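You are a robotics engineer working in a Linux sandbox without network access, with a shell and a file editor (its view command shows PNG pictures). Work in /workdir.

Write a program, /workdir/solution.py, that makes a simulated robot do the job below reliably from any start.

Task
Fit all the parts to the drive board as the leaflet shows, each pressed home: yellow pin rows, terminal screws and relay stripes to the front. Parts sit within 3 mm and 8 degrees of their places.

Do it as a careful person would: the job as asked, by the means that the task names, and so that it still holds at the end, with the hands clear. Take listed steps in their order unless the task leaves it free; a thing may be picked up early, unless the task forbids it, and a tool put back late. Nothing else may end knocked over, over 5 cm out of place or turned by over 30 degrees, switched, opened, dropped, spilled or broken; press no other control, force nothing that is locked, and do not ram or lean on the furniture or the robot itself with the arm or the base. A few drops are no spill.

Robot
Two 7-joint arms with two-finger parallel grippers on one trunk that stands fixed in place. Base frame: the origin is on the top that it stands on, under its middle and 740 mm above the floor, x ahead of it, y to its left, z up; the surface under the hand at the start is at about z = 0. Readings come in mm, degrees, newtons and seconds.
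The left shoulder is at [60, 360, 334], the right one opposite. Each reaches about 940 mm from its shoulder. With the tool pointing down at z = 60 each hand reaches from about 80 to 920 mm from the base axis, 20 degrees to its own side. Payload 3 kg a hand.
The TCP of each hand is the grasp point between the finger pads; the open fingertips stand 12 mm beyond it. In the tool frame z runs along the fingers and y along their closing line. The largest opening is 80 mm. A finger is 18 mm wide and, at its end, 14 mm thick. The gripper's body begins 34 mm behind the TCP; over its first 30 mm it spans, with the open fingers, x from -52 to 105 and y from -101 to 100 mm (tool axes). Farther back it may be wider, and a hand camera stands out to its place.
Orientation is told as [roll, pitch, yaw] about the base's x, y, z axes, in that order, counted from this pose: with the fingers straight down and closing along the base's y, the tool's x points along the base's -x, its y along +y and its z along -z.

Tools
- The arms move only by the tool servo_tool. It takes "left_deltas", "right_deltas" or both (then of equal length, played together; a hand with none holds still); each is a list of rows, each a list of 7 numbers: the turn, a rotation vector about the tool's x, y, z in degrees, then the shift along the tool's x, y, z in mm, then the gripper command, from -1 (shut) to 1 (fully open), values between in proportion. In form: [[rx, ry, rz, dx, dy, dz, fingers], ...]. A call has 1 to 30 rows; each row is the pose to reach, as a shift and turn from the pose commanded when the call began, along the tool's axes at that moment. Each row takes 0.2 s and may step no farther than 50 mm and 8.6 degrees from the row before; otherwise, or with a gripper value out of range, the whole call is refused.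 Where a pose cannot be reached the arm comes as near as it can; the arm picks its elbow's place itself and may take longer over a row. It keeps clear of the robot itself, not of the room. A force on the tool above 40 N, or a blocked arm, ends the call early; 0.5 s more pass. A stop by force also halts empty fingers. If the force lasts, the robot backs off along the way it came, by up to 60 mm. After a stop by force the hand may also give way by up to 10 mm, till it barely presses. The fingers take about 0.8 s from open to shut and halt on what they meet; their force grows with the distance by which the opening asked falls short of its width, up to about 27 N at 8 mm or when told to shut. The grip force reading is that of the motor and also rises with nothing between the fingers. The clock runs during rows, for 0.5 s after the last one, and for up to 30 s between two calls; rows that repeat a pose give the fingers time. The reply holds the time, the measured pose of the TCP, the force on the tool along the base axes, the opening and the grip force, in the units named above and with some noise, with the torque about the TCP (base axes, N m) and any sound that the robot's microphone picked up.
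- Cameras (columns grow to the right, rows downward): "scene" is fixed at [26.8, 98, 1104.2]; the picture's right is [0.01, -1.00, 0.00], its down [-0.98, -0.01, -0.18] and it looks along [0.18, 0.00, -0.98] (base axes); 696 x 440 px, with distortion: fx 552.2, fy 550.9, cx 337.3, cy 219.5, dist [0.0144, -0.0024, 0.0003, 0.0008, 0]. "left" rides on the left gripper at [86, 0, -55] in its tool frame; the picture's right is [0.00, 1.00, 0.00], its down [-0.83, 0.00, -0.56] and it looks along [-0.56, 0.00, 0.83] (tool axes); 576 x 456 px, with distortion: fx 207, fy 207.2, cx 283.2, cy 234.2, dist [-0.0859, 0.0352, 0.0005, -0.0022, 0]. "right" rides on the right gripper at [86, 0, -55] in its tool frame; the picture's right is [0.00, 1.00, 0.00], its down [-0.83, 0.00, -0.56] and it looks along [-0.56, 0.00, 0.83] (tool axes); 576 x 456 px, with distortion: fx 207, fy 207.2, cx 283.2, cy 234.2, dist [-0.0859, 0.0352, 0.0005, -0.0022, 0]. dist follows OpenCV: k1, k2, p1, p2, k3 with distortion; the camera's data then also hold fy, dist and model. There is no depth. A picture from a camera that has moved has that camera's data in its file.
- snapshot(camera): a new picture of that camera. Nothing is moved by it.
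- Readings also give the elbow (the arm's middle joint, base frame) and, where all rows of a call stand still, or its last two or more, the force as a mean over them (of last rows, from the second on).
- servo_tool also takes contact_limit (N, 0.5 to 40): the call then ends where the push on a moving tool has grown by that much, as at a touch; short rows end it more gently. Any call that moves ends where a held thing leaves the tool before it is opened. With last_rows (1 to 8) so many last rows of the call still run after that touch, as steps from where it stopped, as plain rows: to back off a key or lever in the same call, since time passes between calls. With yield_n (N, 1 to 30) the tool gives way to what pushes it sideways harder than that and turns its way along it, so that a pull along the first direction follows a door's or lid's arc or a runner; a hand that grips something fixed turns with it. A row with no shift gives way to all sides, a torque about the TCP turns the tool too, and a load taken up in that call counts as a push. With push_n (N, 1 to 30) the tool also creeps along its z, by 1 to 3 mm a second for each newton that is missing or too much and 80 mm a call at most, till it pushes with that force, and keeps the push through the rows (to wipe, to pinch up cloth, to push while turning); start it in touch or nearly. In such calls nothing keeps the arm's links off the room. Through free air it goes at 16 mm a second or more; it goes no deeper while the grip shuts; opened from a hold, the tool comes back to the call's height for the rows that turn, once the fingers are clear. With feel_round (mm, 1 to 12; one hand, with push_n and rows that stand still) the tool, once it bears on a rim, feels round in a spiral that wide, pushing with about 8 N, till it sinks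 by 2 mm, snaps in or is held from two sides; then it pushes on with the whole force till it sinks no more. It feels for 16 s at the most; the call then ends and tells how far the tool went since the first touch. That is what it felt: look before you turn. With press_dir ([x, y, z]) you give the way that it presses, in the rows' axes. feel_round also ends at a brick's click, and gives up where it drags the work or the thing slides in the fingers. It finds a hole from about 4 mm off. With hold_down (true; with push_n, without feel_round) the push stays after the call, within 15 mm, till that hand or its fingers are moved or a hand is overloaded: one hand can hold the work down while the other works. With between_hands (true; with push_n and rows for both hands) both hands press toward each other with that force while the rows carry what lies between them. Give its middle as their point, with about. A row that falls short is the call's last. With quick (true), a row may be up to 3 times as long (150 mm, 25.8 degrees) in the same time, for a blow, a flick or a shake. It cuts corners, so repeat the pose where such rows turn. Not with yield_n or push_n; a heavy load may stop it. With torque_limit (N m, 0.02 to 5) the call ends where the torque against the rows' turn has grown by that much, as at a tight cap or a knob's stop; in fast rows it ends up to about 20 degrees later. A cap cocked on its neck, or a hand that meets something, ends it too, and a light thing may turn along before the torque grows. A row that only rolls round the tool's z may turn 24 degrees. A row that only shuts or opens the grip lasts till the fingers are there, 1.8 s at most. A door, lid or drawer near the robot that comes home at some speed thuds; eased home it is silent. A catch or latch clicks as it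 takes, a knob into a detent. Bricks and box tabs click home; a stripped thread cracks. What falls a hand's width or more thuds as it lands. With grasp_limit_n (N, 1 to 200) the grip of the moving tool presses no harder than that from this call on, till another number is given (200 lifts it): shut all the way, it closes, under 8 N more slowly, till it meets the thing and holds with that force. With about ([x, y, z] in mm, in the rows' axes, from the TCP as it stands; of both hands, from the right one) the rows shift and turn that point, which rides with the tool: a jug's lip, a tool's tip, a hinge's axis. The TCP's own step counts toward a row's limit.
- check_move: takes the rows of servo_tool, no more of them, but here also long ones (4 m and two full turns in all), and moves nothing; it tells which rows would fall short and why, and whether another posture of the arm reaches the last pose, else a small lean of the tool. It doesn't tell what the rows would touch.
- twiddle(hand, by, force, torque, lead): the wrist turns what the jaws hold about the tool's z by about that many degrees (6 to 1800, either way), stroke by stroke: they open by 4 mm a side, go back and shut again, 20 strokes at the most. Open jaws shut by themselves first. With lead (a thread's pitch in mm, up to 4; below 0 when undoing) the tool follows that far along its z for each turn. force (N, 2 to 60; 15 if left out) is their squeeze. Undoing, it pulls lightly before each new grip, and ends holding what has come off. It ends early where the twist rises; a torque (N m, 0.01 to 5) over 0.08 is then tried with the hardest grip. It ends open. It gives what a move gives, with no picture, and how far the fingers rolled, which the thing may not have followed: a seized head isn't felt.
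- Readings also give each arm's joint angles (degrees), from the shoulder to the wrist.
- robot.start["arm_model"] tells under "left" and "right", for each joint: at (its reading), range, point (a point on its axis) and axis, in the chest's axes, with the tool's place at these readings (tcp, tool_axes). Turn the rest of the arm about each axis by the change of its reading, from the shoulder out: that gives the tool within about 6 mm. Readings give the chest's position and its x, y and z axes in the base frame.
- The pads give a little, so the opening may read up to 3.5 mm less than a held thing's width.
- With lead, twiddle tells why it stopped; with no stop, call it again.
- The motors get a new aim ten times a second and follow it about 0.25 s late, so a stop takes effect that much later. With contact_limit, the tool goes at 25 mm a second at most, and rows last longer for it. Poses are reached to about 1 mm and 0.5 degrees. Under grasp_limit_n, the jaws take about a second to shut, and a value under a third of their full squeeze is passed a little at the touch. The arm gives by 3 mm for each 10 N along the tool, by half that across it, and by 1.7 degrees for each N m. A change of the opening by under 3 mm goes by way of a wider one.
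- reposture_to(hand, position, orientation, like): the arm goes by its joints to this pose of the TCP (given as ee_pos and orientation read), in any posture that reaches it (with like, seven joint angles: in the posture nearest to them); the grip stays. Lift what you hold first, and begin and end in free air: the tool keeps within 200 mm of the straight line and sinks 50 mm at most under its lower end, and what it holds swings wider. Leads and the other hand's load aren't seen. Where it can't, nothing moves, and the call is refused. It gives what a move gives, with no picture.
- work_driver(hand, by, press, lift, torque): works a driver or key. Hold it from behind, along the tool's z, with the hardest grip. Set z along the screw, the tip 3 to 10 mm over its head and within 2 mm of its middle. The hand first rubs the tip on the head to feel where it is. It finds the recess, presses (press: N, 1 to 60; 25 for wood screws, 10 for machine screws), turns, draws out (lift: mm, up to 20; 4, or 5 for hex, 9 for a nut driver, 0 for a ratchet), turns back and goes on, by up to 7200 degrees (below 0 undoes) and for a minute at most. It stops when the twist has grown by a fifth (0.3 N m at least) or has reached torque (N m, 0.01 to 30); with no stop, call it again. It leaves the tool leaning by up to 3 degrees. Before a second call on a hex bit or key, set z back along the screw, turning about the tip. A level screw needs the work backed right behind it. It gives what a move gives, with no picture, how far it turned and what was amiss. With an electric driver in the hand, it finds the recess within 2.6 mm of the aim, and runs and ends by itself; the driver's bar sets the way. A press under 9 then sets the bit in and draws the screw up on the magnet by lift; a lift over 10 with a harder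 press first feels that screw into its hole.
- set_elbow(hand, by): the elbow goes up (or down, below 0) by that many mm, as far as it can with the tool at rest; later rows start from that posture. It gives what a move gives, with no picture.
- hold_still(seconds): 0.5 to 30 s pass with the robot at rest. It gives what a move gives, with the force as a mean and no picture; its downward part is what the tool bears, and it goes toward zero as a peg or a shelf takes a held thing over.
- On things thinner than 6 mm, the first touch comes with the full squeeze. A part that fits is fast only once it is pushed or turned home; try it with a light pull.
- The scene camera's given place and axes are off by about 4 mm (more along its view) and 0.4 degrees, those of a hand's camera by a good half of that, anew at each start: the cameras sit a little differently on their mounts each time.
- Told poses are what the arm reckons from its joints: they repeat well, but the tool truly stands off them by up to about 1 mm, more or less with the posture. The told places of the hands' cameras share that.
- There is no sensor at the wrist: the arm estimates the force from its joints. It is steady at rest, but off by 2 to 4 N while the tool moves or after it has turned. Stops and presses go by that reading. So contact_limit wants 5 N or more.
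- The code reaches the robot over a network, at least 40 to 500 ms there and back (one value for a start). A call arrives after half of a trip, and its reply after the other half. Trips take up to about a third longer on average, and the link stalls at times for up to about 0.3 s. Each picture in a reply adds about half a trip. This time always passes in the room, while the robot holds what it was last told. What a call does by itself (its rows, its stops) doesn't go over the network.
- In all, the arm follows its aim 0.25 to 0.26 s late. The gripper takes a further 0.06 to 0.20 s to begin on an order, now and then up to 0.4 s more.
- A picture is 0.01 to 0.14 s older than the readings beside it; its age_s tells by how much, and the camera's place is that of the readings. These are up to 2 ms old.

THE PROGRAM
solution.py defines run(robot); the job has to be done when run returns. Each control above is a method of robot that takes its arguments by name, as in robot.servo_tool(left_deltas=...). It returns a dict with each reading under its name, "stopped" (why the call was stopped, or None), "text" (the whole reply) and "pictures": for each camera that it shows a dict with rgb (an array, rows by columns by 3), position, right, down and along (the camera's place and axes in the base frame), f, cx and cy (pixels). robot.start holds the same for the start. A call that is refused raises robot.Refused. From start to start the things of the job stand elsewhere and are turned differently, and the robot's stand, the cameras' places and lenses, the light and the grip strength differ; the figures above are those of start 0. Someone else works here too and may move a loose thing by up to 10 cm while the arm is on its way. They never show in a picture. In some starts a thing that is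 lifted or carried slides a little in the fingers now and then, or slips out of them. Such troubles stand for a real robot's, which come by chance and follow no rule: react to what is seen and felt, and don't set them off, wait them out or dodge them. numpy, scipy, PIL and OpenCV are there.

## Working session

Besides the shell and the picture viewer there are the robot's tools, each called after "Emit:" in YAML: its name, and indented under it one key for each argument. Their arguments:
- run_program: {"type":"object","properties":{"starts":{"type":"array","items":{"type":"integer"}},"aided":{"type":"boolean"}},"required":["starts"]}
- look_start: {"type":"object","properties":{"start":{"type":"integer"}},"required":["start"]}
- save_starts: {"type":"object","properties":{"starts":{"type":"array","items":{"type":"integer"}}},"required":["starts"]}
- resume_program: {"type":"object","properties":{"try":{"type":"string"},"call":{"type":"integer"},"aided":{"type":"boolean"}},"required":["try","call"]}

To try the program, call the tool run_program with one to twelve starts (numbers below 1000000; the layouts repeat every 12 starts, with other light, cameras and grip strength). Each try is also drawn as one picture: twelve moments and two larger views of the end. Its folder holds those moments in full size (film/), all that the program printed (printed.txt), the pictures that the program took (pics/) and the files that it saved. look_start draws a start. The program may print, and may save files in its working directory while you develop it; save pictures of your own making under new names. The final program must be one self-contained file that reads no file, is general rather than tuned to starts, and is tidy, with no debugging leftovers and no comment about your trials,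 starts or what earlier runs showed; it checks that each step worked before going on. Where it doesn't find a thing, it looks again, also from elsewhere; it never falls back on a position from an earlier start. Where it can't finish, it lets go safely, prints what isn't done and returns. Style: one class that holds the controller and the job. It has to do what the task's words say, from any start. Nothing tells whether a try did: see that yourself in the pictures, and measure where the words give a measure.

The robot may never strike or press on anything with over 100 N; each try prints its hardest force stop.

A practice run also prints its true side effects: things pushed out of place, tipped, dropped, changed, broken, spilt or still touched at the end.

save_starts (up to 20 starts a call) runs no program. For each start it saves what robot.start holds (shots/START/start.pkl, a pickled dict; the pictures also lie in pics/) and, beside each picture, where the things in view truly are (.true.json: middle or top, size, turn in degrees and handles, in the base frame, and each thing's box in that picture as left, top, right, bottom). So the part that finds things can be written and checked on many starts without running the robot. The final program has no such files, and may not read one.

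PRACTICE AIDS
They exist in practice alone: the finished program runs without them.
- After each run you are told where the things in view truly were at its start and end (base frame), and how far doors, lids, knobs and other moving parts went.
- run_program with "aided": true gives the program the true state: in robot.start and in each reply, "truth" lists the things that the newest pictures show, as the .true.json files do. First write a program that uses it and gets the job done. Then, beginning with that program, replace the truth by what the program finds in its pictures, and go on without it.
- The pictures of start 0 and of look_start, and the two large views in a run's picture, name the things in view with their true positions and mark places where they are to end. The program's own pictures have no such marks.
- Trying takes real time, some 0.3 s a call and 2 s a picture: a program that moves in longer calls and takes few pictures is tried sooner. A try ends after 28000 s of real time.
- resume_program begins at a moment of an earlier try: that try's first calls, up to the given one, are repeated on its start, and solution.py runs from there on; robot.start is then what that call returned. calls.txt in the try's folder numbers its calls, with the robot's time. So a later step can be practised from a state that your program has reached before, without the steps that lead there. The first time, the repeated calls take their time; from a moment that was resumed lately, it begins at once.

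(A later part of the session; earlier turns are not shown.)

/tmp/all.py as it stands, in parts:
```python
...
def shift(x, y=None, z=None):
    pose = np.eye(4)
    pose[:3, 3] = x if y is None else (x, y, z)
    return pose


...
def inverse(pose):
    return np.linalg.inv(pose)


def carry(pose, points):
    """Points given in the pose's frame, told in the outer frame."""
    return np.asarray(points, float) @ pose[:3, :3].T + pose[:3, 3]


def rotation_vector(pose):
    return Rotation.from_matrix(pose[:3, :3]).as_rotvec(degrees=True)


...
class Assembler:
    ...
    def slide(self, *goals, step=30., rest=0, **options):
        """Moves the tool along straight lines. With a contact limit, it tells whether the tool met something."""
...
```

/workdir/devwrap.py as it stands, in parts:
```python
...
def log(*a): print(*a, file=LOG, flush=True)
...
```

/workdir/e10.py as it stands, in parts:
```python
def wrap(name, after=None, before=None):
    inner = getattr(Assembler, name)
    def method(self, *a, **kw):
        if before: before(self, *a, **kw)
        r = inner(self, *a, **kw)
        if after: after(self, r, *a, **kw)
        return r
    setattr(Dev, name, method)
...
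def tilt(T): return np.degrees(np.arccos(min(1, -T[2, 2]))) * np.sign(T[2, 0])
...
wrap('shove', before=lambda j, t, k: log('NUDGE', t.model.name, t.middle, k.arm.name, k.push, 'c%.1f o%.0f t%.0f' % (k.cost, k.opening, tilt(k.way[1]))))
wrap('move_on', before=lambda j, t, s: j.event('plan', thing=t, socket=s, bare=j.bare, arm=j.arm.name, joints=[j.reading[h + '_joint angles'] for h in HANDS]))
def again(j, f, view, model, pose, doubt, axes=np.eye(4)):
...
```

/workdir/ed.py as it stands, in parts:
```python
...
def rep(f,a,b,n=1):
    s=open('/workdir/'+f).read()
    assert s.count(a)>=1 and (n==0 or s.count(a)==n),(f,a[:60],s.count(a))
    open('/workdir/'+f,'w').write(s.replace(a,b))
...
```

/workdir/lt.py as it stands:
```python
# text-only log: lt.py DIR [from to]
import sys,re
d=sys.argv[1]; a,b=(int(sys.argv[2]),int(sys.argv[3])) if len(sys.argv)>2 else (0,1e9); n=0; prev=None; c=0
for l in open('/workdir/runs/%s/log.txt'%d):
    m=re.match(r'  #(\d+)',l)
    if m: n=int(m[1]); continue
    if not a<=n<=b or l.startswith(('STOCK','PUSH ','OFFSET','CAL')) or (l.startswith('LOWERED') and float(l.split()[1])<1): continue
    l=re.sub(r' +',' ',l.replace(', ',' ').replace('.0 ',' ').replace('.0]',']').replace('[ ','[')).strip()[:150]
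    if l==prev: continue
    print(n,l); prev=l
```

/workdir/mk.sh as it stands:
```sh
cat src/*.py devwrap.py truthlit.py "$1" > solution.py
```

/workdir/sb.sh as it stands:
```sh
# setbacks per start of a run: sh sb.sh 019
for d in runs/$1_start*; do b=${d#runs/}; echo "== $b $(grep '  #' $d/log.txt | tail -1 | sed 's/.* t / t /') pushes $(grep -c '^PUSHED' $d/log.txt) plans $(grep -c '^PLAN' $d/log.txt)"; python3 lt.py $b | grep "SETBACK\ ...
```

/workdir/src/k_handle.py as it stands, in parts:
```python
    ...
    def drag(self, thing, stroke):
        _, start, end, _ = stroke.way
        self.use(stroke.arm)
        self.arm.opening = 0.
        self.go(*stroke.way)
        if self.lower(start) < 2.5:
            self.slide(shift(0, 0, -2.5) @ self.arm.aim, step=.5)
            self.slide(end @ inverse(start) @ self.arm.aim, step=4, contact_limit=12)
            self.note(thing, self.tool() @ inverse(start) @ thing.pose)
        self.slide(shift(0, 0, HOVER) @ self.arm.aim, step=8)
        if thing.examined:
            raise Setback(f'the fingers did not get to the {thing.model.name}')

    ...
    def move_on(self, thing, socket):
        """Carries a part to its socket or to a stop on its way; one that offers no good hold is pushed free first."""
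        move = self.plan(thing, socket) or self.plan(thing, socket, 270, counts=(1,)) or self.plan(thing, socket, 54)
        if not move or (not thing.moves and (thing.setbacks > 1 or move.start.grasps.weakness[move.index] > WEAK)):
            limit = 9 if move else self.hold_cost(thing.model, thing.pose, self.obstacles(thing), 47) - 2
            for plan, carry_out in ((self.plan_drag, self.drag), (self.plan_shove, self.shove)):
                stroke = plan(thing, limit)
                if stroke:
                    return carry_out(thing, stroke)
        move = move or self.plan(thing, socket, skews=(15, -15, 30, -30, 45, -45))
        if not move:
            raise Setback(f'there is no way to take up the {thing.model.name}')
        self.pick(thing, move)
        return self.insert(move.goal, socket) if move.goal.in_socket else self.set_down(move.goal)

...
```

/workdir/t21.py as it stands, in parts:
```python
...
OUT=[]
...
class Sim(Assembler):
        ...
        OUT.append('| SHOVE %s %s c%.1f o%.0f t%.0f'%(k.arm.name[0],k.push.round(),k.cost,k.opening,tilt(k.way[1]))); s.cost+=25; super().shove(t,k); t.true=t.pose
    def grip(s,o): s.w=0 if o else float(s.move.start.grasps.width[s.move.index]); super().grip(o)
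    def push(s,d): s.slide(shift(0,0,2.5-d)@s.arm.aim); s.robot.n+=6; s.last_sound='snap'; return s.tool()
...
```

```bash
cd /workdir; python3 - <<'E'
from ed import *
rep('t21.py',"    def grip(s,o):","""    def drag(s,t,k):
        M=k.way[2]@inverse(k.way[1]); OUT.append('| DRAG %s %s tw%.0f'%(k.arm.name[0],carry(M,t.middle).round(),rotation_vector(M)[2])); s.cost+=25; super().drag(t,k); t.true=shift(0,0,2.5)@t.pose
    def grip(s,o):""")
rep('e10.py',"wrap('move_on'","wrap('drag', before=lambda j, t, k: log('NUDGE DRAG', t.model.name, t.middle, k.arm.name, carry(k.way[2] @ inverse(k.way[1]), t.middle), 'tw%.0f t%.0f' % (rotation_vector(k.way[2] @ inverse(k.way[1]))[2], tilt(k.way[1]))))\nwrap('move_on'")
rep('src/k_handle.py','''            self.slide(shift(0, 0, -2.5) @ self.arm.aim, step=.5)
            self.slide(end @ inverse(start) @ self.arm.aim, step=4, contact_limit=12)
''','''            self.slide(shift(0, 0, -2.5) @ self.arm.aim, step=.5)  # the arm's give makes this a light push
            self.slide(end @ inverse(start) @ self.arm.aim, step=4, contact_limit=12)
''')
rep('src/k_handle.py','is pushed free first','is slid free first')
E
timeout 570 python3 t21.py "[2,4]" 3
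```

```text
L4 white radi [385 678   6]  82c 41s | l y c12.9 w1.2 [0 0.0 s9]>[0 0.0 s9] @[328 672  14] t0 | l x c9.0 w2.4 [-5 0.0 s16]>[-5 0.5 s166] !swung
L4 purple gyr [127 614   6]  65c 25s | l x c10.4 w2.3 [-5 0.0 s116]>[-5 0.5 s155] !swung
L4 blue proce [189 699  21]  67c 15s | l x c7.9 w2.3 [-5 0.0 s43]>[-5 0.5 s134] !swung
L4 red driver [125 544  11]  65c 16s | l y c8.9 w1.9 [-10 0.1 s117]>[-10 0.1 s128] !swung
L4 yellow bla [406 314   2]  87c 25s | DRAG l [379. 306.   2.] tw30 | r x c19.8 w2.1 [-1 0.2 s14]>[-1 0.2 s15] @[576  83   2] t86 !swung | r x c12.2 w4.0 [51 3.9 s22]>[-35 1.4 s15]
L4 blue blade [36 98  2]  67c 11s | r x c17.5 w3.3 [-9 1.1 s79]>[-9 0.5 s36] @[194  63  16] t86 | r x c8.0 w3.6 [46 1.3 s26]>[-40 1.0 s17]
L4 red blade  [160 161   2]  81c 25s | DRAG r [132. 147.   2.] tw9 | r x c16.4 w2.1 [-1 0.2 s25]>[-1 0.2 s14] @[207 113  16] t86 | l x c10.1 w3.4 [51 3.4 s51]>[-35 0.8 s39]
L4 orange ter [415 259  10]  42c 5s | r y c2.4 w1.3 [-5 0.0 s13]>[-5 0.1 s17] !swung
L4 green term [403 409  10]  46c 11s | l y c6.3 w1.3 [30 0.8 s119]>[30 0.6 s45] !swung
L4 black rela [291 221  11]  68c 14s | r x c10.5 w1.3 [-15 0.4 s20]>[60 2.0 s65] @[194 156  17] t15 !swung | r x c2.4 w0.7 [0 0.0 s14]>[0 0.0 s17]
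L4 black rela [311 119  23]  41c 5s | r x c2.9 w0.7 [5 0.0 s13]>[5 0.0 s40] !swung
L4 calls 919 repost 280 slack 1 time 228
L2 purple gyr [246 453  20]  57c 13s | l x c11.2 w2.3 [-5 0.0 s167]>[-5 0.5 s103] !swung
L2 red driver [440 379   8]  99c 70s | l y c19.1 w1.2 [-11 0.1 s33]>[-11 0.1 s109] @[334 391  29] t124 | r y c12.8 w1.7 [-39 1.0 s32]>[50 1.7 s19] @[293 388  20] t35 | r x c3.0 w1.4 [-15 0.1 s28]>[-15 0.1 s12]
L2 red driver [421 474  11]  80c 22s | l x c10.7 w2.1 [-20 0.9 s50]>[-20 0.2 s23] @[368 392  14] t0 !swung | r y c3.8 w1.8 [5 0.0 s16]>[5 0.1 s13]
L2 red driver [336 522  11]  67c 24s | l x c13.4 w2.0 [-25 0.9 s78]>[-25 0.4 s101] @[328 392  14] t0 | r y c3.8 w1.8 [-0 0.0 s20]>[-0 0.1 s17] !swung
L2 yellow bla [286 -14   2]  73c 23s | DRAG r [342. -19.   2.] tw-60 | r x c14.4 w2.1 [-1 0.3 s10]>[-1 0.2 s38] @[267 -96  16] t86 | r x c7.5 w3.2 [56 2.3 s11]>[-30 0.6 s13]
L2 blue blade [412 191   6]  51c 12s | r z c18.9 w4.9 [14 0.5 s12]>[14 0.2 s34] @[267 -96  21] t92 | r x c7.8 w3.2 [56 2.6 s10]>[-30 0.6 s12]
L2 green term [ 83 -65  10]  44c 9s | l y c6.1 w1.2 [40 1.0 s22]>[40 1.0 s15] !swung
L2 calls 793 repost 141 slack 2 time 230
```

```bash
cd /workdir; sh mk.sh e10.py; python3 -c "import runpy; runpy.run_path('solution.py')" && rm -f log.txt; cp -r src v/src_025
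```

```text
(no output)
```

Emit:
run_program:
  starts: [144,146,147,148,150,151,153,155]
  aided: true

```text
start 144: the program ran to its end; ended at 2407 s after 1116 calls; force stops 1, the hardest at 40 N; side effects: none; picture: runs/025_start144/film.png
truly, at the start (base frame, mm): blue processor module middle [225.0, 228.0, 20.0], turned -19.0 degrees; purple gyro module middle [417.0, 501.0, 5.0], turned 83.0 degrees; white radio module middle [194.0, 424.0, 6.0], turned -70.0 degrees; red driver module middle [445.0, 360.0, 11.0], turned 20.0 degrees; green terminal plug middle [214.0, 157.0, 6.0], turned 84.0 degrees; red driver module middle [442.0, 452.0, 11.0], turned -8.0 degrees; green terminal plug middle [256.0, -167.0, 10.0], turned -68.0 degrees; red driver module middle [418.0, 19.0, 11.0], turned 131.0 degrees; green terminal plug middle [149.0, 106.0, 10.0], turned 160.0 degrees; orange terminal plug middle [185.0, -167.0, 10.0], turned 58.0 degrees; black relay middle [428.0, -65.0, 23.0], turned -90.0 degrees; black relay middle [426.0, -244.0, 18.0], turned -82.0 degrees; red blade fuse middle [290.0, -275.0, 2.0], turned 140.0 degrees; blue blade fuse middle [475.0, -54.0, 2.0], turned -94.0 degrees; yellow blade fuse middle [417.0, 45.0, 2.0], turned 43.0 degrees; leaflet middle [584.0, 209.0, 133.0], turned -87.0 degrees
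truly, at the end (base frame, mm): blue processor module middle [278.0, 207.0, 31.0], turned -90.0 degrees; purple gyro module middle [278.0, 148.0, 29.0], turned -90.0 degrees; white radio module middle [278.0, 98.0, 30.0], turned -90.0 degrees; red driver module middle [328.0, 144.0, 35.0], turned -90.0 degrees; green terminal plug middle [374.0, 224.0, 32.0], turned -90.0 degrees; red driver module middle [328.0, 184.0, 35.0], turned -90.0 degrees; green terminal plug middle [374.0, 144.0, 32.0], turned -90.0 degrees; red driver module middle [328.0, 224.0, 35.0], turned -90.0 degrees; green terminal plug middle [374.0, 184.0, 32.0], turned -90.0 degrees; orange terminal plug middle [374.0, 50.0, 32.0], turned -90.0 degrees; black relay middle [372.0, 98.0, 40.0], turned -90.0 degrees; black relay middle [328.0, 98.0, 40.0], turned -90.0 degrees; red blade fuse middle [338.0, 50.0, 34.0], turned 90.0 degrees; blue blade fuse middle [306.0, 50.0, 33.0], turned -90.0 degrees; yellow blade fuse middle [274.0, 50.0, 34.0], turned 90.0 degrees

start 146: the program ran to its end; ended at 3311 s after 1480 calls; force stops 0; side effects: none; picture: runs/025_start146/film.png
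truly, at the start (base frame, mm): blue processor module middle [398.0, 294.0, 10.0], turned -22.0 degrees; purple gyro module middle [246.0, 453.0, 19.0], turned 159.0 degrees; white radio module middle [193.0, 300.0, 6.0], turned 138.0 degrees; red driver module middle [440.0, 379.0, 8.0], turned 133.0 degrees; green terminal plug middle [478.0, -123.0, 10.0], turned 10.0 degrees; red driver module middle [421.0, 474.0, 11.0], turned -36.0 degrees; green terminal plug middle [221.0, -270.0, 10.0], turned -49.0 degrees; red driver module middle [336.0, 522.0, 11.0], turned 9.0 degrees; green terminal plug middle [83.0, -65.0, 10.0], turned 7.0 degrees; orange terminal plug middle [449.0, 62.0, 10.0], turned -92.0 degrees; black relay middle [398.0, -25.0, 12.0], turned 1.0 degrees; black relay middle [382.0, -132.0, 23.0], turned 89.0 degrees; red blade fuse middle [461.0, 21.0, 2.0], turned -50.0 degrees; blue blade fuse middle [412.0, 191.0, 6.0], turned 10.0 degrees; yellow blade fuse middle [287.0, -14.0, 2.0], turned 40.0 degrees; leaflet middle [605.0, 187.0, 133.0], turned -86.0 degrees
truly, at the end (base frame, mm): blue processor module middle [278.0, 206.0, 31.0], turned -90.0 degrees; purple gyro module middle [278.0, 148.0, 29.0], turned -90.0 degrees; white radio module middle [278.0, 98.0, 31.0], turned -90.0 degrees; red driver module middle [328.0, 224.0, 35.0], turned -90.0 degrees; green terminal plug middle [374.0, 224.0, 32.0], turned -90.0 degrees; red driver module middle [328.0, 144.0, 35.0], turned -90.0 degrees; green terminal plug middle [374.0, 144.0, 32.0], turned -91.0 degrees; red driver module middle [328.0, 184.0, 35.0], turned -90.0 degrees; green terminal plug middle [374.0, 184.0, 32.0], turned -90.0 degrees; orange terminal plug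 middle [374.0, 50.0, 32.0], turned -90.0 degrees; black relay middle [372.0, 98.0, 40.0], turned -90.0 degrees; black relay middle [328.0, 98.0, 40.0], turned -90.0 degrees; red blade fuse middle [338.0, 50.0, 34.0], turned -90.0 degrees; blue blade fuse middle [306.0, 49.0, 33.0], turned -90.0 degrees; yellow blade fuse middle [274.0, 50.0, 33.0], turned 90.0 degrees

start 147: the program ran to its end; ended at 1949 s after 934 calls; force stops 0; side effects: none; picture: runs/025_start147/film.png
truly, at the start (base frame, mm): blue processor module middle [336.0, 431.0, 12.0], turned 99.0 degrees; purple gyro module middle [315.0, 333.0, 5.0], turned 55.0 degrees; white radio module middle [286.0, 344.0, 6.0], turned 164.0 degrees; red driver module middle [392.0, 302.0, 11.0], turned -144.0 degrees; green terminal plug middle [187.0, -162.0, 10.0], turned 76.0 degrees; red driver module middle [189.0, 214.0, 11.0], turned -177.0 degrees; green terminal plug middle [143.0, -47.0, 10.0], turned 70.0 degrees; red driver module middle [423.0, 203.0, 11.0], turned 33.0 degrees; green terminal plug middle [449.0, -92.0, 10.0], turned -146.0 degrees; orange terminal plug middle [506.0, -193.0, 10.0], turned 99.0 degrees; black relay middle [392.0, 12.0, 24.0], turned -32.0 degrees; black relay middle [376.0, -122.0, 23.0], turned 90.0 degrees; red blade fuse middle [319.0, -31.0, 2.0], turned -157.0 degrees; blue blade fuse middle [452.0, -135.0, 2.0], turned -20.0 degrees; yellow blade fuse middle [140.0, 57.0, 2.0], turned 169.0 degrees; leaflet middle [605.0, 88.0, 133.0], turned -98.0 degrees
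truly, at the end (base frame, mm): blue processor module middle [278.0, 206.0, 30.0], turned -90.0 degrees; purple gyro module middle [278.0, 148.0, 28.0], turned -90.0 degrees; white radio module middle [278.0, 98.0, 30.0], turned -90.0 degrees; red driver module middle [328.0, 184.0, 35.0], turned -90.0 degrees; green terminal plug middle [374.0, 144.0, 32.0], turned -90.0 degrees; red driver module middle [328.0, 144.0, 35.0], turned -90.0 degrees; green terminal plug middle [374.0, 184.0, 32.0], turned -91.0 degrees; red driver module middle [328.0, 224.0, 35.0], turned -90.0 degrees; green terminal plug middle [374.0, 224.0, 32.0], turned -90.0 degrees; orange terminal plug middle [374.0, 50.0, 32.0], turned -90.0 degrees; black relay middle [372.0, 98.0, 40.0], turned -90.0 degrees; black relay middle [329.0, 98.0, 41.0], turned -90.0 degrees; red blade fuse middle [342.0, 61.0, 37.0], turned 46.0 degrees; blue blade fuse middle [306.0, 50.0, 33.0], turned -90.0 degrees; yellow blade fuse middle [274.0, 50.0, 33.0], turned 90.0 degrees

start 148: the program ran to its end; ended at 2257 s after 1131 calls; force stops 0; side effects: none; picture: runs/025_start148/film.png
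truly, at the start (base frame, mm): blue processor module middle [189.0, 699.0, 21.0], turned 167.0 degrees; purple gyro module middle [127.0, 613.0, 5.0], turned -168.0 degrees; white radio module middle [385.0, 678.0, 6.0], turned -174.0 degrees; red driver module middle [378.0, 545.0, 11.0], turned 135.0 degrees; green terminal plug middle [271.0, -31.0, 10.0], turned 5.0 degrees; red driver module middle [150.0, 448.0, 11.0], turned -93.0 degrees; green terminal plug middle [403.0, 409.0, 10.0], turned 36.0 degrees; red driver module middle [125.0, 544.0, 11.0], turned 39.0 degrees; green terminal plug middle [479.0, 195.0, 10.0], turned 144.0 degrees; orange terminal plug middle [415.0, 259.0, 10.0], turned 45.0 degrees; black relay middle [291.0, 221.0, 12.0], turned -169.0 degrees; black relay middle [311.0, 119.0, 23.0], turned 93.0 degrees; red blade fuse middle [160.0, 161.0, 2.0], turned 9.0 degrees; blue blade fuse middle [36.0, 98.0, 2.0], turned -45.0 degrees; yellow blade fuse middle [406.0, 314.0, 2.0], turned -134.0 degrees; module pad middle [270.0, 652.0, 7.0], turned -90.0 degrees
truly, at the end (base frame, mm): blue processor module middle [228.0, 456.0, 30.0], turned -90.0 degrees; purple gyro module middle [228.0, 398.0, 29.0], turned -90.0 degrees; white radio module middle [228.0, 348.0, 30.0], turned -90.0 degrees; red driver module middle [278.0, 474.0, 34.0], turned -90.0 degrees; green terminal plug middle [324.0, 394.0, 32.0], turned -90.0 degrees; red driver module middle [278.0, 434.0, 35.0], turned -90.0 degrees; green terminal plug middle [324.0, 474.0, 32.0], turned -90.0 degrees; red driver module middle [278.0, 394.0, 35.0], turned -90.0 degrees; green terminal plug middle [324.0, 434.0, 32.0], turned -89.0 degrees; orange terminal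 plug middle [324.0, 300.0, 32.0], turned -90.0 degrees; black relay middle [322.0, 348.0, 40.0], turned -90.0 degrees; black relay middle [278.0, 348.0, 40.0], turned -90.0 degrees; red blade fuse middle [288.0, 300.0, 34.0], turned -90.0 degrees; blue blade fuse middle [256.0, 300.0, 33.0], turned -90.0 degrees; yellow blade fuse middle [224.0, 300.0, 34.0], turned -90.0 degrees

start 150: the program crashed; ended at 2017 s after 954 calls; force stops 0; side effects: none; picture: runs/025_start150/film.png
truly, at the start (base frame, mm): blue processor module middle [443.0, 633.0, 7.0], turned -4.0 degrees; purple gyro module middle [305.0, 584.0, 19.0], turned 21.0 degrees; white radio module middle [208.0, 608.0, 6.0], turned -63.0 degrees; red driver module middle [205.0, 564.0, 11.0], turned 68.0 degrees; green terminal plug middle [401.0, 217.0, 16.0], turned -173.0 degrees; red driver module middle [241.0, 737.0, 4.0], turned -180.0 degrees; green terminal plug middle [460.0, 248.0, 10.0], turned -111.0 degrees; red driver module middle [395.0, 469.0, 17.0], turned -99.0 degrees; green terminal plug middle [87.0, 225.0, 10.0], turned 123.0 degrees; orange terminal plug middle [417.0, 182.0, 10.0], turned 74.0 degrees; black relay middle [346.0, 94.0, 23.0], turned -91.0 degrees; black relay middle [346.0, 42.0, 23.0], turned 89.0 degrees; red blade fuse middle [383.0, 115.0, 2.0], turned 81.0 degrees; blue blade fuse middle [456.0, 148.0, 2.0], turned -160.0 degrees; yellow blade fuse middle [411.0, 337.0, 6.0], turned 171.0 degrees; slotted pad middle [290.0, 43.0, 8.0], turned -91.0 degrees
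truly, at the end (base frame, mm): blue processor module middle [278.0, 406.0, 31.0], turned -90.0 degrees; purple gyro module middle [278.0, 348.0, 30.0], turned -90.0 degrees; white radio module middle [278.0, 298.0, 30.0], turned -90.0 degrees; red driver module middle [328.0, 384.0, 35.0], turned -90.0 degrees; green terminal plug middle [374.0, 385.0, 32.0], turned -91.0 degrees; red driver module middle [328.0, 344.0, 35.0], turned -90.0 degrees; green terminal plug middle [374.0, 424.0, 32.0], turned -90.0 degrees; red driver module middle [328.0, 424.0, 35.0], turned -90.0 degrees; green terminal plug middle [271.0, 23.0, 21.0], turned -29.0 degrees; orange terminal plug middle [374.0, 250.0, 32.0], turned -90.0 degrees; black relay middle [346.0, 94.0, 23.0], turned -91.0 degrees; red blade fuse middle [338.0, 251.0, 33.0], turned -90.0 degrees; blue blade fuse middle [306.0, 250.0, 34.0], turned -90.0 degrees; yellow blade fuse middle [274.0, 250.0, 34.0], turned -90.0 degrees; slotted pad middle [289.0, 43.0, 8.0], turned -91.0 degrees; leaflet middle [620.0, 291.0, 133.0], turned -95.0 degrees
solution.py:712: RuntimeWarning: divide by zero encountered in scalar divide
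  patch.softness = max(.5, .7 / np.linalg.norm(pixels[half, half] - pixels[half, half + 1]))
Traceback (most recent call last):
  File "solution.py", line 2434, in run
    try: JOB.work()
         ~~~~~~~~^^
  File "solution.py", line 2321, in work
    empty = [socket for socket in empty if not (self.fill(socket) or self.fill(socket))]
                                                ~~~~~~~~~^^^^^^^^
  File "solution.py", line 2392, in method
    r = inner(self, *a, **kw)
  File "solution.py", line 2295, in fill
    if self.advance(thing, socket):
       ~~~~~~~~~~~~^^^^^^^^^^^^^^^
  File "solution.py", line 2256, in advance
    self.examine(thing)
    ~~~~~~~~~~~~^^^^^^^
  File "solution.py", line 1872, in examine
    middle = glimpsed(thing.model, views[-4:], middle, self.ground(middle), self.random).middle
             ~~~~~~~~^^^^^^^^^^^^^^^^^^^^^^^^^^^^^^^^^^^^^^^^^^^^^^^^^^^^^^^^^^^^^^^^^^^
  File "solution.py", line 904, in glimpsed
    poses = [aligned(model, pose, patches, (1.5, 1.5, 1, .7), (.01 if resting else 10,) * 2 + (30, 10, 10, 10))
             ~~~~~~~^^^^^^^^^^^^^^^^^^^^^^^^^^^^^^^^^^^^^^^^^^^^^^^^^^^^^^^^^^^^^^^^^^^^^^^^^^^^^^^^^^^^^^^^^^^
  File "solution.py", line 858, in aligned
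    guess = blurred(guess, np.hypot(spread, patch.softness))
  File "solution.py", line 726, in blurred
    return cv2.GaussianBlur(image, None, spread)
           ~~~~~~~~~~~~~~~~^^^^^^^^^^^^^^^^^^^^^
cv2.error: OpenCV(4.12.0) /io/opencv/modules/imgproc/src/smooth.dispatch.cpp:293: error: (-215:Assertion failed) ksize.width > 0 && ksize.width % 2 == 1 && ksize.height > 0 && ksize.height % 2 == 1 in function 'createGaussianKernels'

start 151: the program ran to its end; ended at 2919 s after 1274 calls; force stops 0; side effects: none; picture: runs/025_start151/film.png
truly, at the start (base frame, mm): purple gyro module middle [410.0, 472.0, 5.0], turned 142.0 degrees; white radio module middle [185.0, 658.0, 6.0], turned -87.0 degrees; red driver module middle [366.0, 526.0, 11.0], turned 97.0 degrees; green terminal plug middle [449.0, -75.0, 10.0], turned 166.0 degrees; red driver module middle [297.0, 498.0, 25.0], turned -137.0 degrees; green terminal plug middle [149.0, 256.0, 10.0], turned -135.0 degrees; red driver module middle [229.0, 593.0, 25.0], turned -38.0 degrees; green terminal plug middle [228.0, -104.0, 10.0], turned -116.0 degrees; orange terminal plug middle [379.0, 324.0, 10.0], turned -49.0 degrees; black relay middle [353.0, 91.0, 23.0], turned -92.0 degrees; black relay middle [351.0, 39.0, 23.0], turned 88.0 degrees; red blade fuse middle [42.0, 218.0, 2.0], turned 44.0 degrees; blue blade fuse middle [198.0, 148.0, 8.0], turned 151.0 degrees; yellow blade fuse middle [128.0, -65.0, 2.0], turned 31.0 degrees; leaflet middle [520.0, 198.0, 133.0], turned -93.0 degrees; module pad middle [274.0, 540.0, 7.0], turned -88.0 degrees
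truly, at the end (base frame, mm): blue processor module middle [228.0, 356.0, 30.0], turned -90.0 degrees; purple gyro module middle [228.0, 298.0, 29.0], turned -89.0 degrees; white radio module middle [228.0, 248.0, 32.0], turned -90.0 degrees; red driver module middle [278.0, 334.0, 35.0], turned -90.0 degrees; green terminal plug middle [324.0, 334.0, 32.0], turned -90.0 degrees; red driver module middle [278.0, 374.0, 35.0], turned -89.0 degrees; green terminal plug middle [324.0, 374.0, 32.0], turned -90.0 degrees; red driver module middle [278.0, 294.0, 35.0], turned -89.0 degrees; green terminal plug middle [324.0, 294.0, 32.0], turned -91.0 degrees; orange terminal plug middle [324.0, 200.0, 32.0], turned -90.0 degrees; black relay middle [322.0, 248.0, 40.0], turned -90.0 degrees; black relay middle [278.0, 248.0, 40.0], turned -90.0 degrees; red blade fuse middle [288.0, 200.0, 34.0], turned -90.0 degrees; blue blade fuse middle [256.0, 200.0, 34.0], turned -90.0 degrees; yellow blade fuse middle [224.0, 200.0, 33.0], turned -90.0 degrees

start 153: the program ran to its end; ended at 1895 s after 949 calls; force stops 0; side effects: none; picture: runs/025_start153/film.png
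truly, at the start (base frame, mm): blue processor module middle [456.0, 445.0, 7.0], turned -126.0 degrees; purple gyro module middle [260.0, 606.0, 5.0], turned -158.0 degrees; white radio module middle [555.0, 458.0, 6.0], turned 116.0 degrees; red driver module middle [334.0, 397.0, 11.0], turned -79.0 degrees; green terminal plug middle [468.0, -58.0, 10.0], turned 24.0 degrees; red driver module middle [395.0, 635.0, 7.0], turned 85.0 degrees; green terminal plug middle [249.0, 87.0, 10.0], turned 110.0 degrees; red driver module middle [248.0, 398.0, 11.0], turned -89.0 degrees; green terminal plug middle [479.0, 141.0, 10.0], turned 87.0 degrees; orange terminal plug middle [310.0, 87.0, 10.0], turned 168.0 degrees; black relay middle [376.0, 30.0, 23.0], turned -90.0 degrees; black relay middle [413.0, -146.0, 18.0], turned -91.0 degrees; red blade fuse middle [214.0, 187.0, 2.0], turned -84.0 degrees; blue blade fuse middle [108.0, 19.0, 2.0], turned 176.0 degrees; yellow blade fuse middle [178.0, 205.0, 2.0], turned -150.0 degrees; leaflet middle [630.0, 179.0, 133.0], turned -92.0 degrees
truly, at the end (base frame, mm): blue processor module middle [278.0, 306.0, 31.0], turned -90.0 degrees; purple gyro module middle [278.0, 248.0, 29.0], turned -90.0 degrees; white radio module middle [278.0, 198.0, 30.0], turned -90.0 degrees; red driver module middle [328.0, 324.0, 35.0], turned -90.0 degrees; green terminal plug middle [374.0, 244.0, 32.0], turned -90.0 degrees; red driver module middle [328.0, 244.0, 35.0], turned -90.0 degrees; green terminal plug middle [374.0, 284.0, 32.0], turned -90.0 degrees; red driver module middle [328.0, 284.0, 35.0], turned -90.0 degrees; green terminal plug middle [374.0, 324.0, 32.0], turned -90.0 degrees; orange terminal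 plug middle [374.0, 150.0, 32.0], turned -90.0 degrees; black relay middle [372.0, 198.0, 40.0], turned -90.0 degrees; black relay middle [328.0, 198.0, 40.0], turned -90.0 degrees; red blade fuse middle [338.0, 150.0, 34.0], turned -90.0 degrees; blue blade fuse middle [306.0, 150.0, 33.0], turned -90.0 degrees; yellow blade fuse middle [274.0, 150.0, 33.0], turned 90.0 degrees

start 155: the program ran to its end; ended at 2478 s after 1164 calls; force stops 0; side effects: none; picture: runs/025_start155/film.png
truly, at the start (base frame, mm): blue processor module middle [180.0, 213.0, 7.0], turned -29.0 degrees; red driver module middle [305.0, 393.0, 11.0], turned 30.0 degrees; green terminal plug middle [434.0, 214.0, 10.0], turned -173.0 degrees; red driver module middle [442.0, 586.0, 11.0], turned 0.0 degrees; green terminal plug middle [157.0, -34.0, 10.0], turned -125.0 degrees; red driver module middle [328.0, 611.0, 11.0], turned -1.0 degrees; green terminal plug middle [205.0, -67.0, 10.0], turned -9.0 degrees; orange terminal plug middle [171.0, -96.0, 10.0], turned 84.0 degrees; black relay middle [381.0, 110.0, 24.0], turned -56.0 degrees; black relay middle [376.0, -22.0, 23.0], turned 90.0 degrees; red blade fuse middle [455.0, 12.0, 2.0], turned 78.0 degrees; blue blade fuse middle [454.0, 171.0, 2.0], turned 55.0 degrees; yellow blade fuse middle [201.0, -148.0, 2.0], turned 162.0 degrees; leaflet middle [617.0, 288.0, 133.0], turned -93.0 degrees; module pad middle [320.0, 502.0, 7.0], turned -90.0 degrees; slotted pad middle [320.0, -22.0, 8.0], turned -90.0 degrees
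truly, at the end (base frame, mm): blue processor module middle [278.0, 306.0, 30.0], turned -90.0 degrees; purple gyro module middle [278.0, 248.0, 29.0], turned -90.0 degrees; white radio module middle [278.0, 198.0, 30.0], turned -90.0 degrees; red driver module middle [328.0, 324.0, 35.0], turned -90.0 degrees; green terminal plug middle [374.0, 324.0, 32.0], turned -90.0 degrees; red driver module middle [328.0, 284.0, 35.0], turned -90.0 degrees; green terminal plug middle [374.0, 284.0, 32.0], turned -90.0 degrees; red driver module middle [328.0, 244.0, 35.0], turned -90.0 degrees; green terminal plug middle [374.0, 245.0, 32.0], turned -90.0 degrees; orange terminal plug middle [374.0, 150.0, 32.0], turned -90.0 degrees; black relay middle [372.0, 198.0, 40.0], turned -90.0 degrees; black relay middle [328.0, 198.0, 40.0], turned -90.0 degrees; red blade fuse middle [338.0, 151.0, 33.0], turned -90.0 degrees; blue blade fuse middle [306.0, 150.0, 34.0], turned -90.0 degrees; yellow blade fuse middle [274.0, 150.0, 34.0], turned 90.0 degrees
```

```bash
cd /workdir; sh sb.sh 025 14 | cut -c1-150
```

```text
== 025_start144  t 2407.3 2909 662  pushes 15 plans 24
1 100 no camera can get a view
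1 130 the right arm stopped: right hand out of reach approached as far as the arm can
1 135 NUDGE white radio module [194.5 423.8 5.9] left [20. -34.6 0. ] c25.8 o8 t-25
1 307 the right arm stopped: the force on the tool passed its limit at 40 N (the readings are from after the stop); t
1 355 NUDGE red driver module [441.9 452.3 10.7] left [-20. -34.6 0. ] c10.1 o76 t4
1 427 the red driver module is not where it was seen
1 459 NUDGE red driver module [479.3 18.3 7.2] left [-20. 34.6 0. ] c12.3 o44 t26
1 505 the right arm stopped: the held thing left the tool
1 550 NUDGE DRAG yellow blade fuse [417.2 45.2 2.3] right [417.3 64.2 2.3] tw30 t15
1 916 the left arm stopped: stopped (left hand): the held thing left the tool
1 944 the green terminal plug has left the fingers
1 946 the left arm stopped: the held thing left the tool
== 025_start146  t 3311.0 3441 826  pushes 16 plans 29
1 102 no camera can get a view
1 144 the fingers missed the white radio module
1 162 the left arm finds no way there
1 171 NUDGE DRAG white radio module [192.7 300.6 6. ] right [212.5 280.7 6. ] tw20 t-18
1 431 the left arm stopped: stopped (left hand): the held thing left the tool
2 498 the right arm finds no way there
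1 558 no camera can get a view
1 619 no red driver module is to be seen
1 619 UNFILLED red driver module
1 631 no camera can get a view
1 687 no red driver module is to be seen
1 687 UNFILLED red driver module
1 696 NUDGE DRAG yellow blade fuse [285.4 -13.8 2. ] right [280.5 -20.4 2. ] tw-46 t10
1 734 the yellow blade fuse has left the fingers
== 025_start147  t 1949.0 2391 486  pushes 15 plans 21
1 101 no camera can get a view
1 565 NUDGE DRAG red blade fuse [319.8 -31.2 2. ] right [365.8 -22.4 2. ] tw-32 t-21
1 793 the left arm stopped: the held thing left the tool
== 025_start148  t 2256.7 2713 587  pushes 16 plans 22
1 137 no camera can get a view
1 187 the white radio module has moved
1 314 PRESS
1 319 the left arm finds no way there
1 332 PRESS
1 338 the left arm finds no way there
1 759 NUDGE DRAG red blade fuse [160.8 161. 2.5] right [138.2 116.9 2.5] tw-90 t-8
== 025_start150  t 2016.4 2793 757  pushes 12 plans 18
1 121 no camera can get a view
1 166 NUDGE DRAG white radio module [208. 607.5 6. ] left [214.4 624. 6. ] tw61 t-5
1 648 NUDGE DRAG blue blade fuse [456.5 148.5 2.4] right [440.9 93.1 2.4] tw43 t5
== 025_start151  t 2918.9 3226 851  pushes 15 plans 28
1 123 no camera can get a view
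1 688 NUDGE DRAG red blade fuse [42. 218.9 2. ] right [96.1 221.4 2. ] tw-3 t-21
1 777 the right arm stopped: the held thing left the tool
1 916 the right arm finds no way there
1 952 the green terminal plug has moved
1 958 the green terminal plug is not where it was seen
1 1054 NUDGE green terminal plug [447.6 -75.3 9.5] left [-40. 0. 0.] c12.2 o69 t-8
1 1091 the green terminal plug has moved
== 025_start153  t 1894.7 2225 428  pushes 16 plans 20
1 103 no camera can get a view
1 281 the left arm stopped: the held thing left the tool
1 303 the blue processor module is not where it was seen
== 025_start155  t 2477.5 3032 776  pushes 15 plans 24
1 101 no camera can get a view
1 162 the left arm finds no way there
1 222 NUDGE purple gyro module [139.1 478.1 5.5] left [10.4 -38.6 0. ] c23.6 o25 t38
1 257 the left arm fell short
2 288 the left arm stopped: left hand out of reach approached as far as the arm can
1 330 no camera can get a view
1 367 no purple gyro module is to be seen
1 367 UNFILLED purple gyro module
1 399 no camera can get a view
1 428 the left arm stopped: left hand out of reach approached as far as the arm can
1 780 NUDGE DRAG blue blade fuse [453.8 170.8 2. ] right [459.6 130.2 2. ] tw30 t-1
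```

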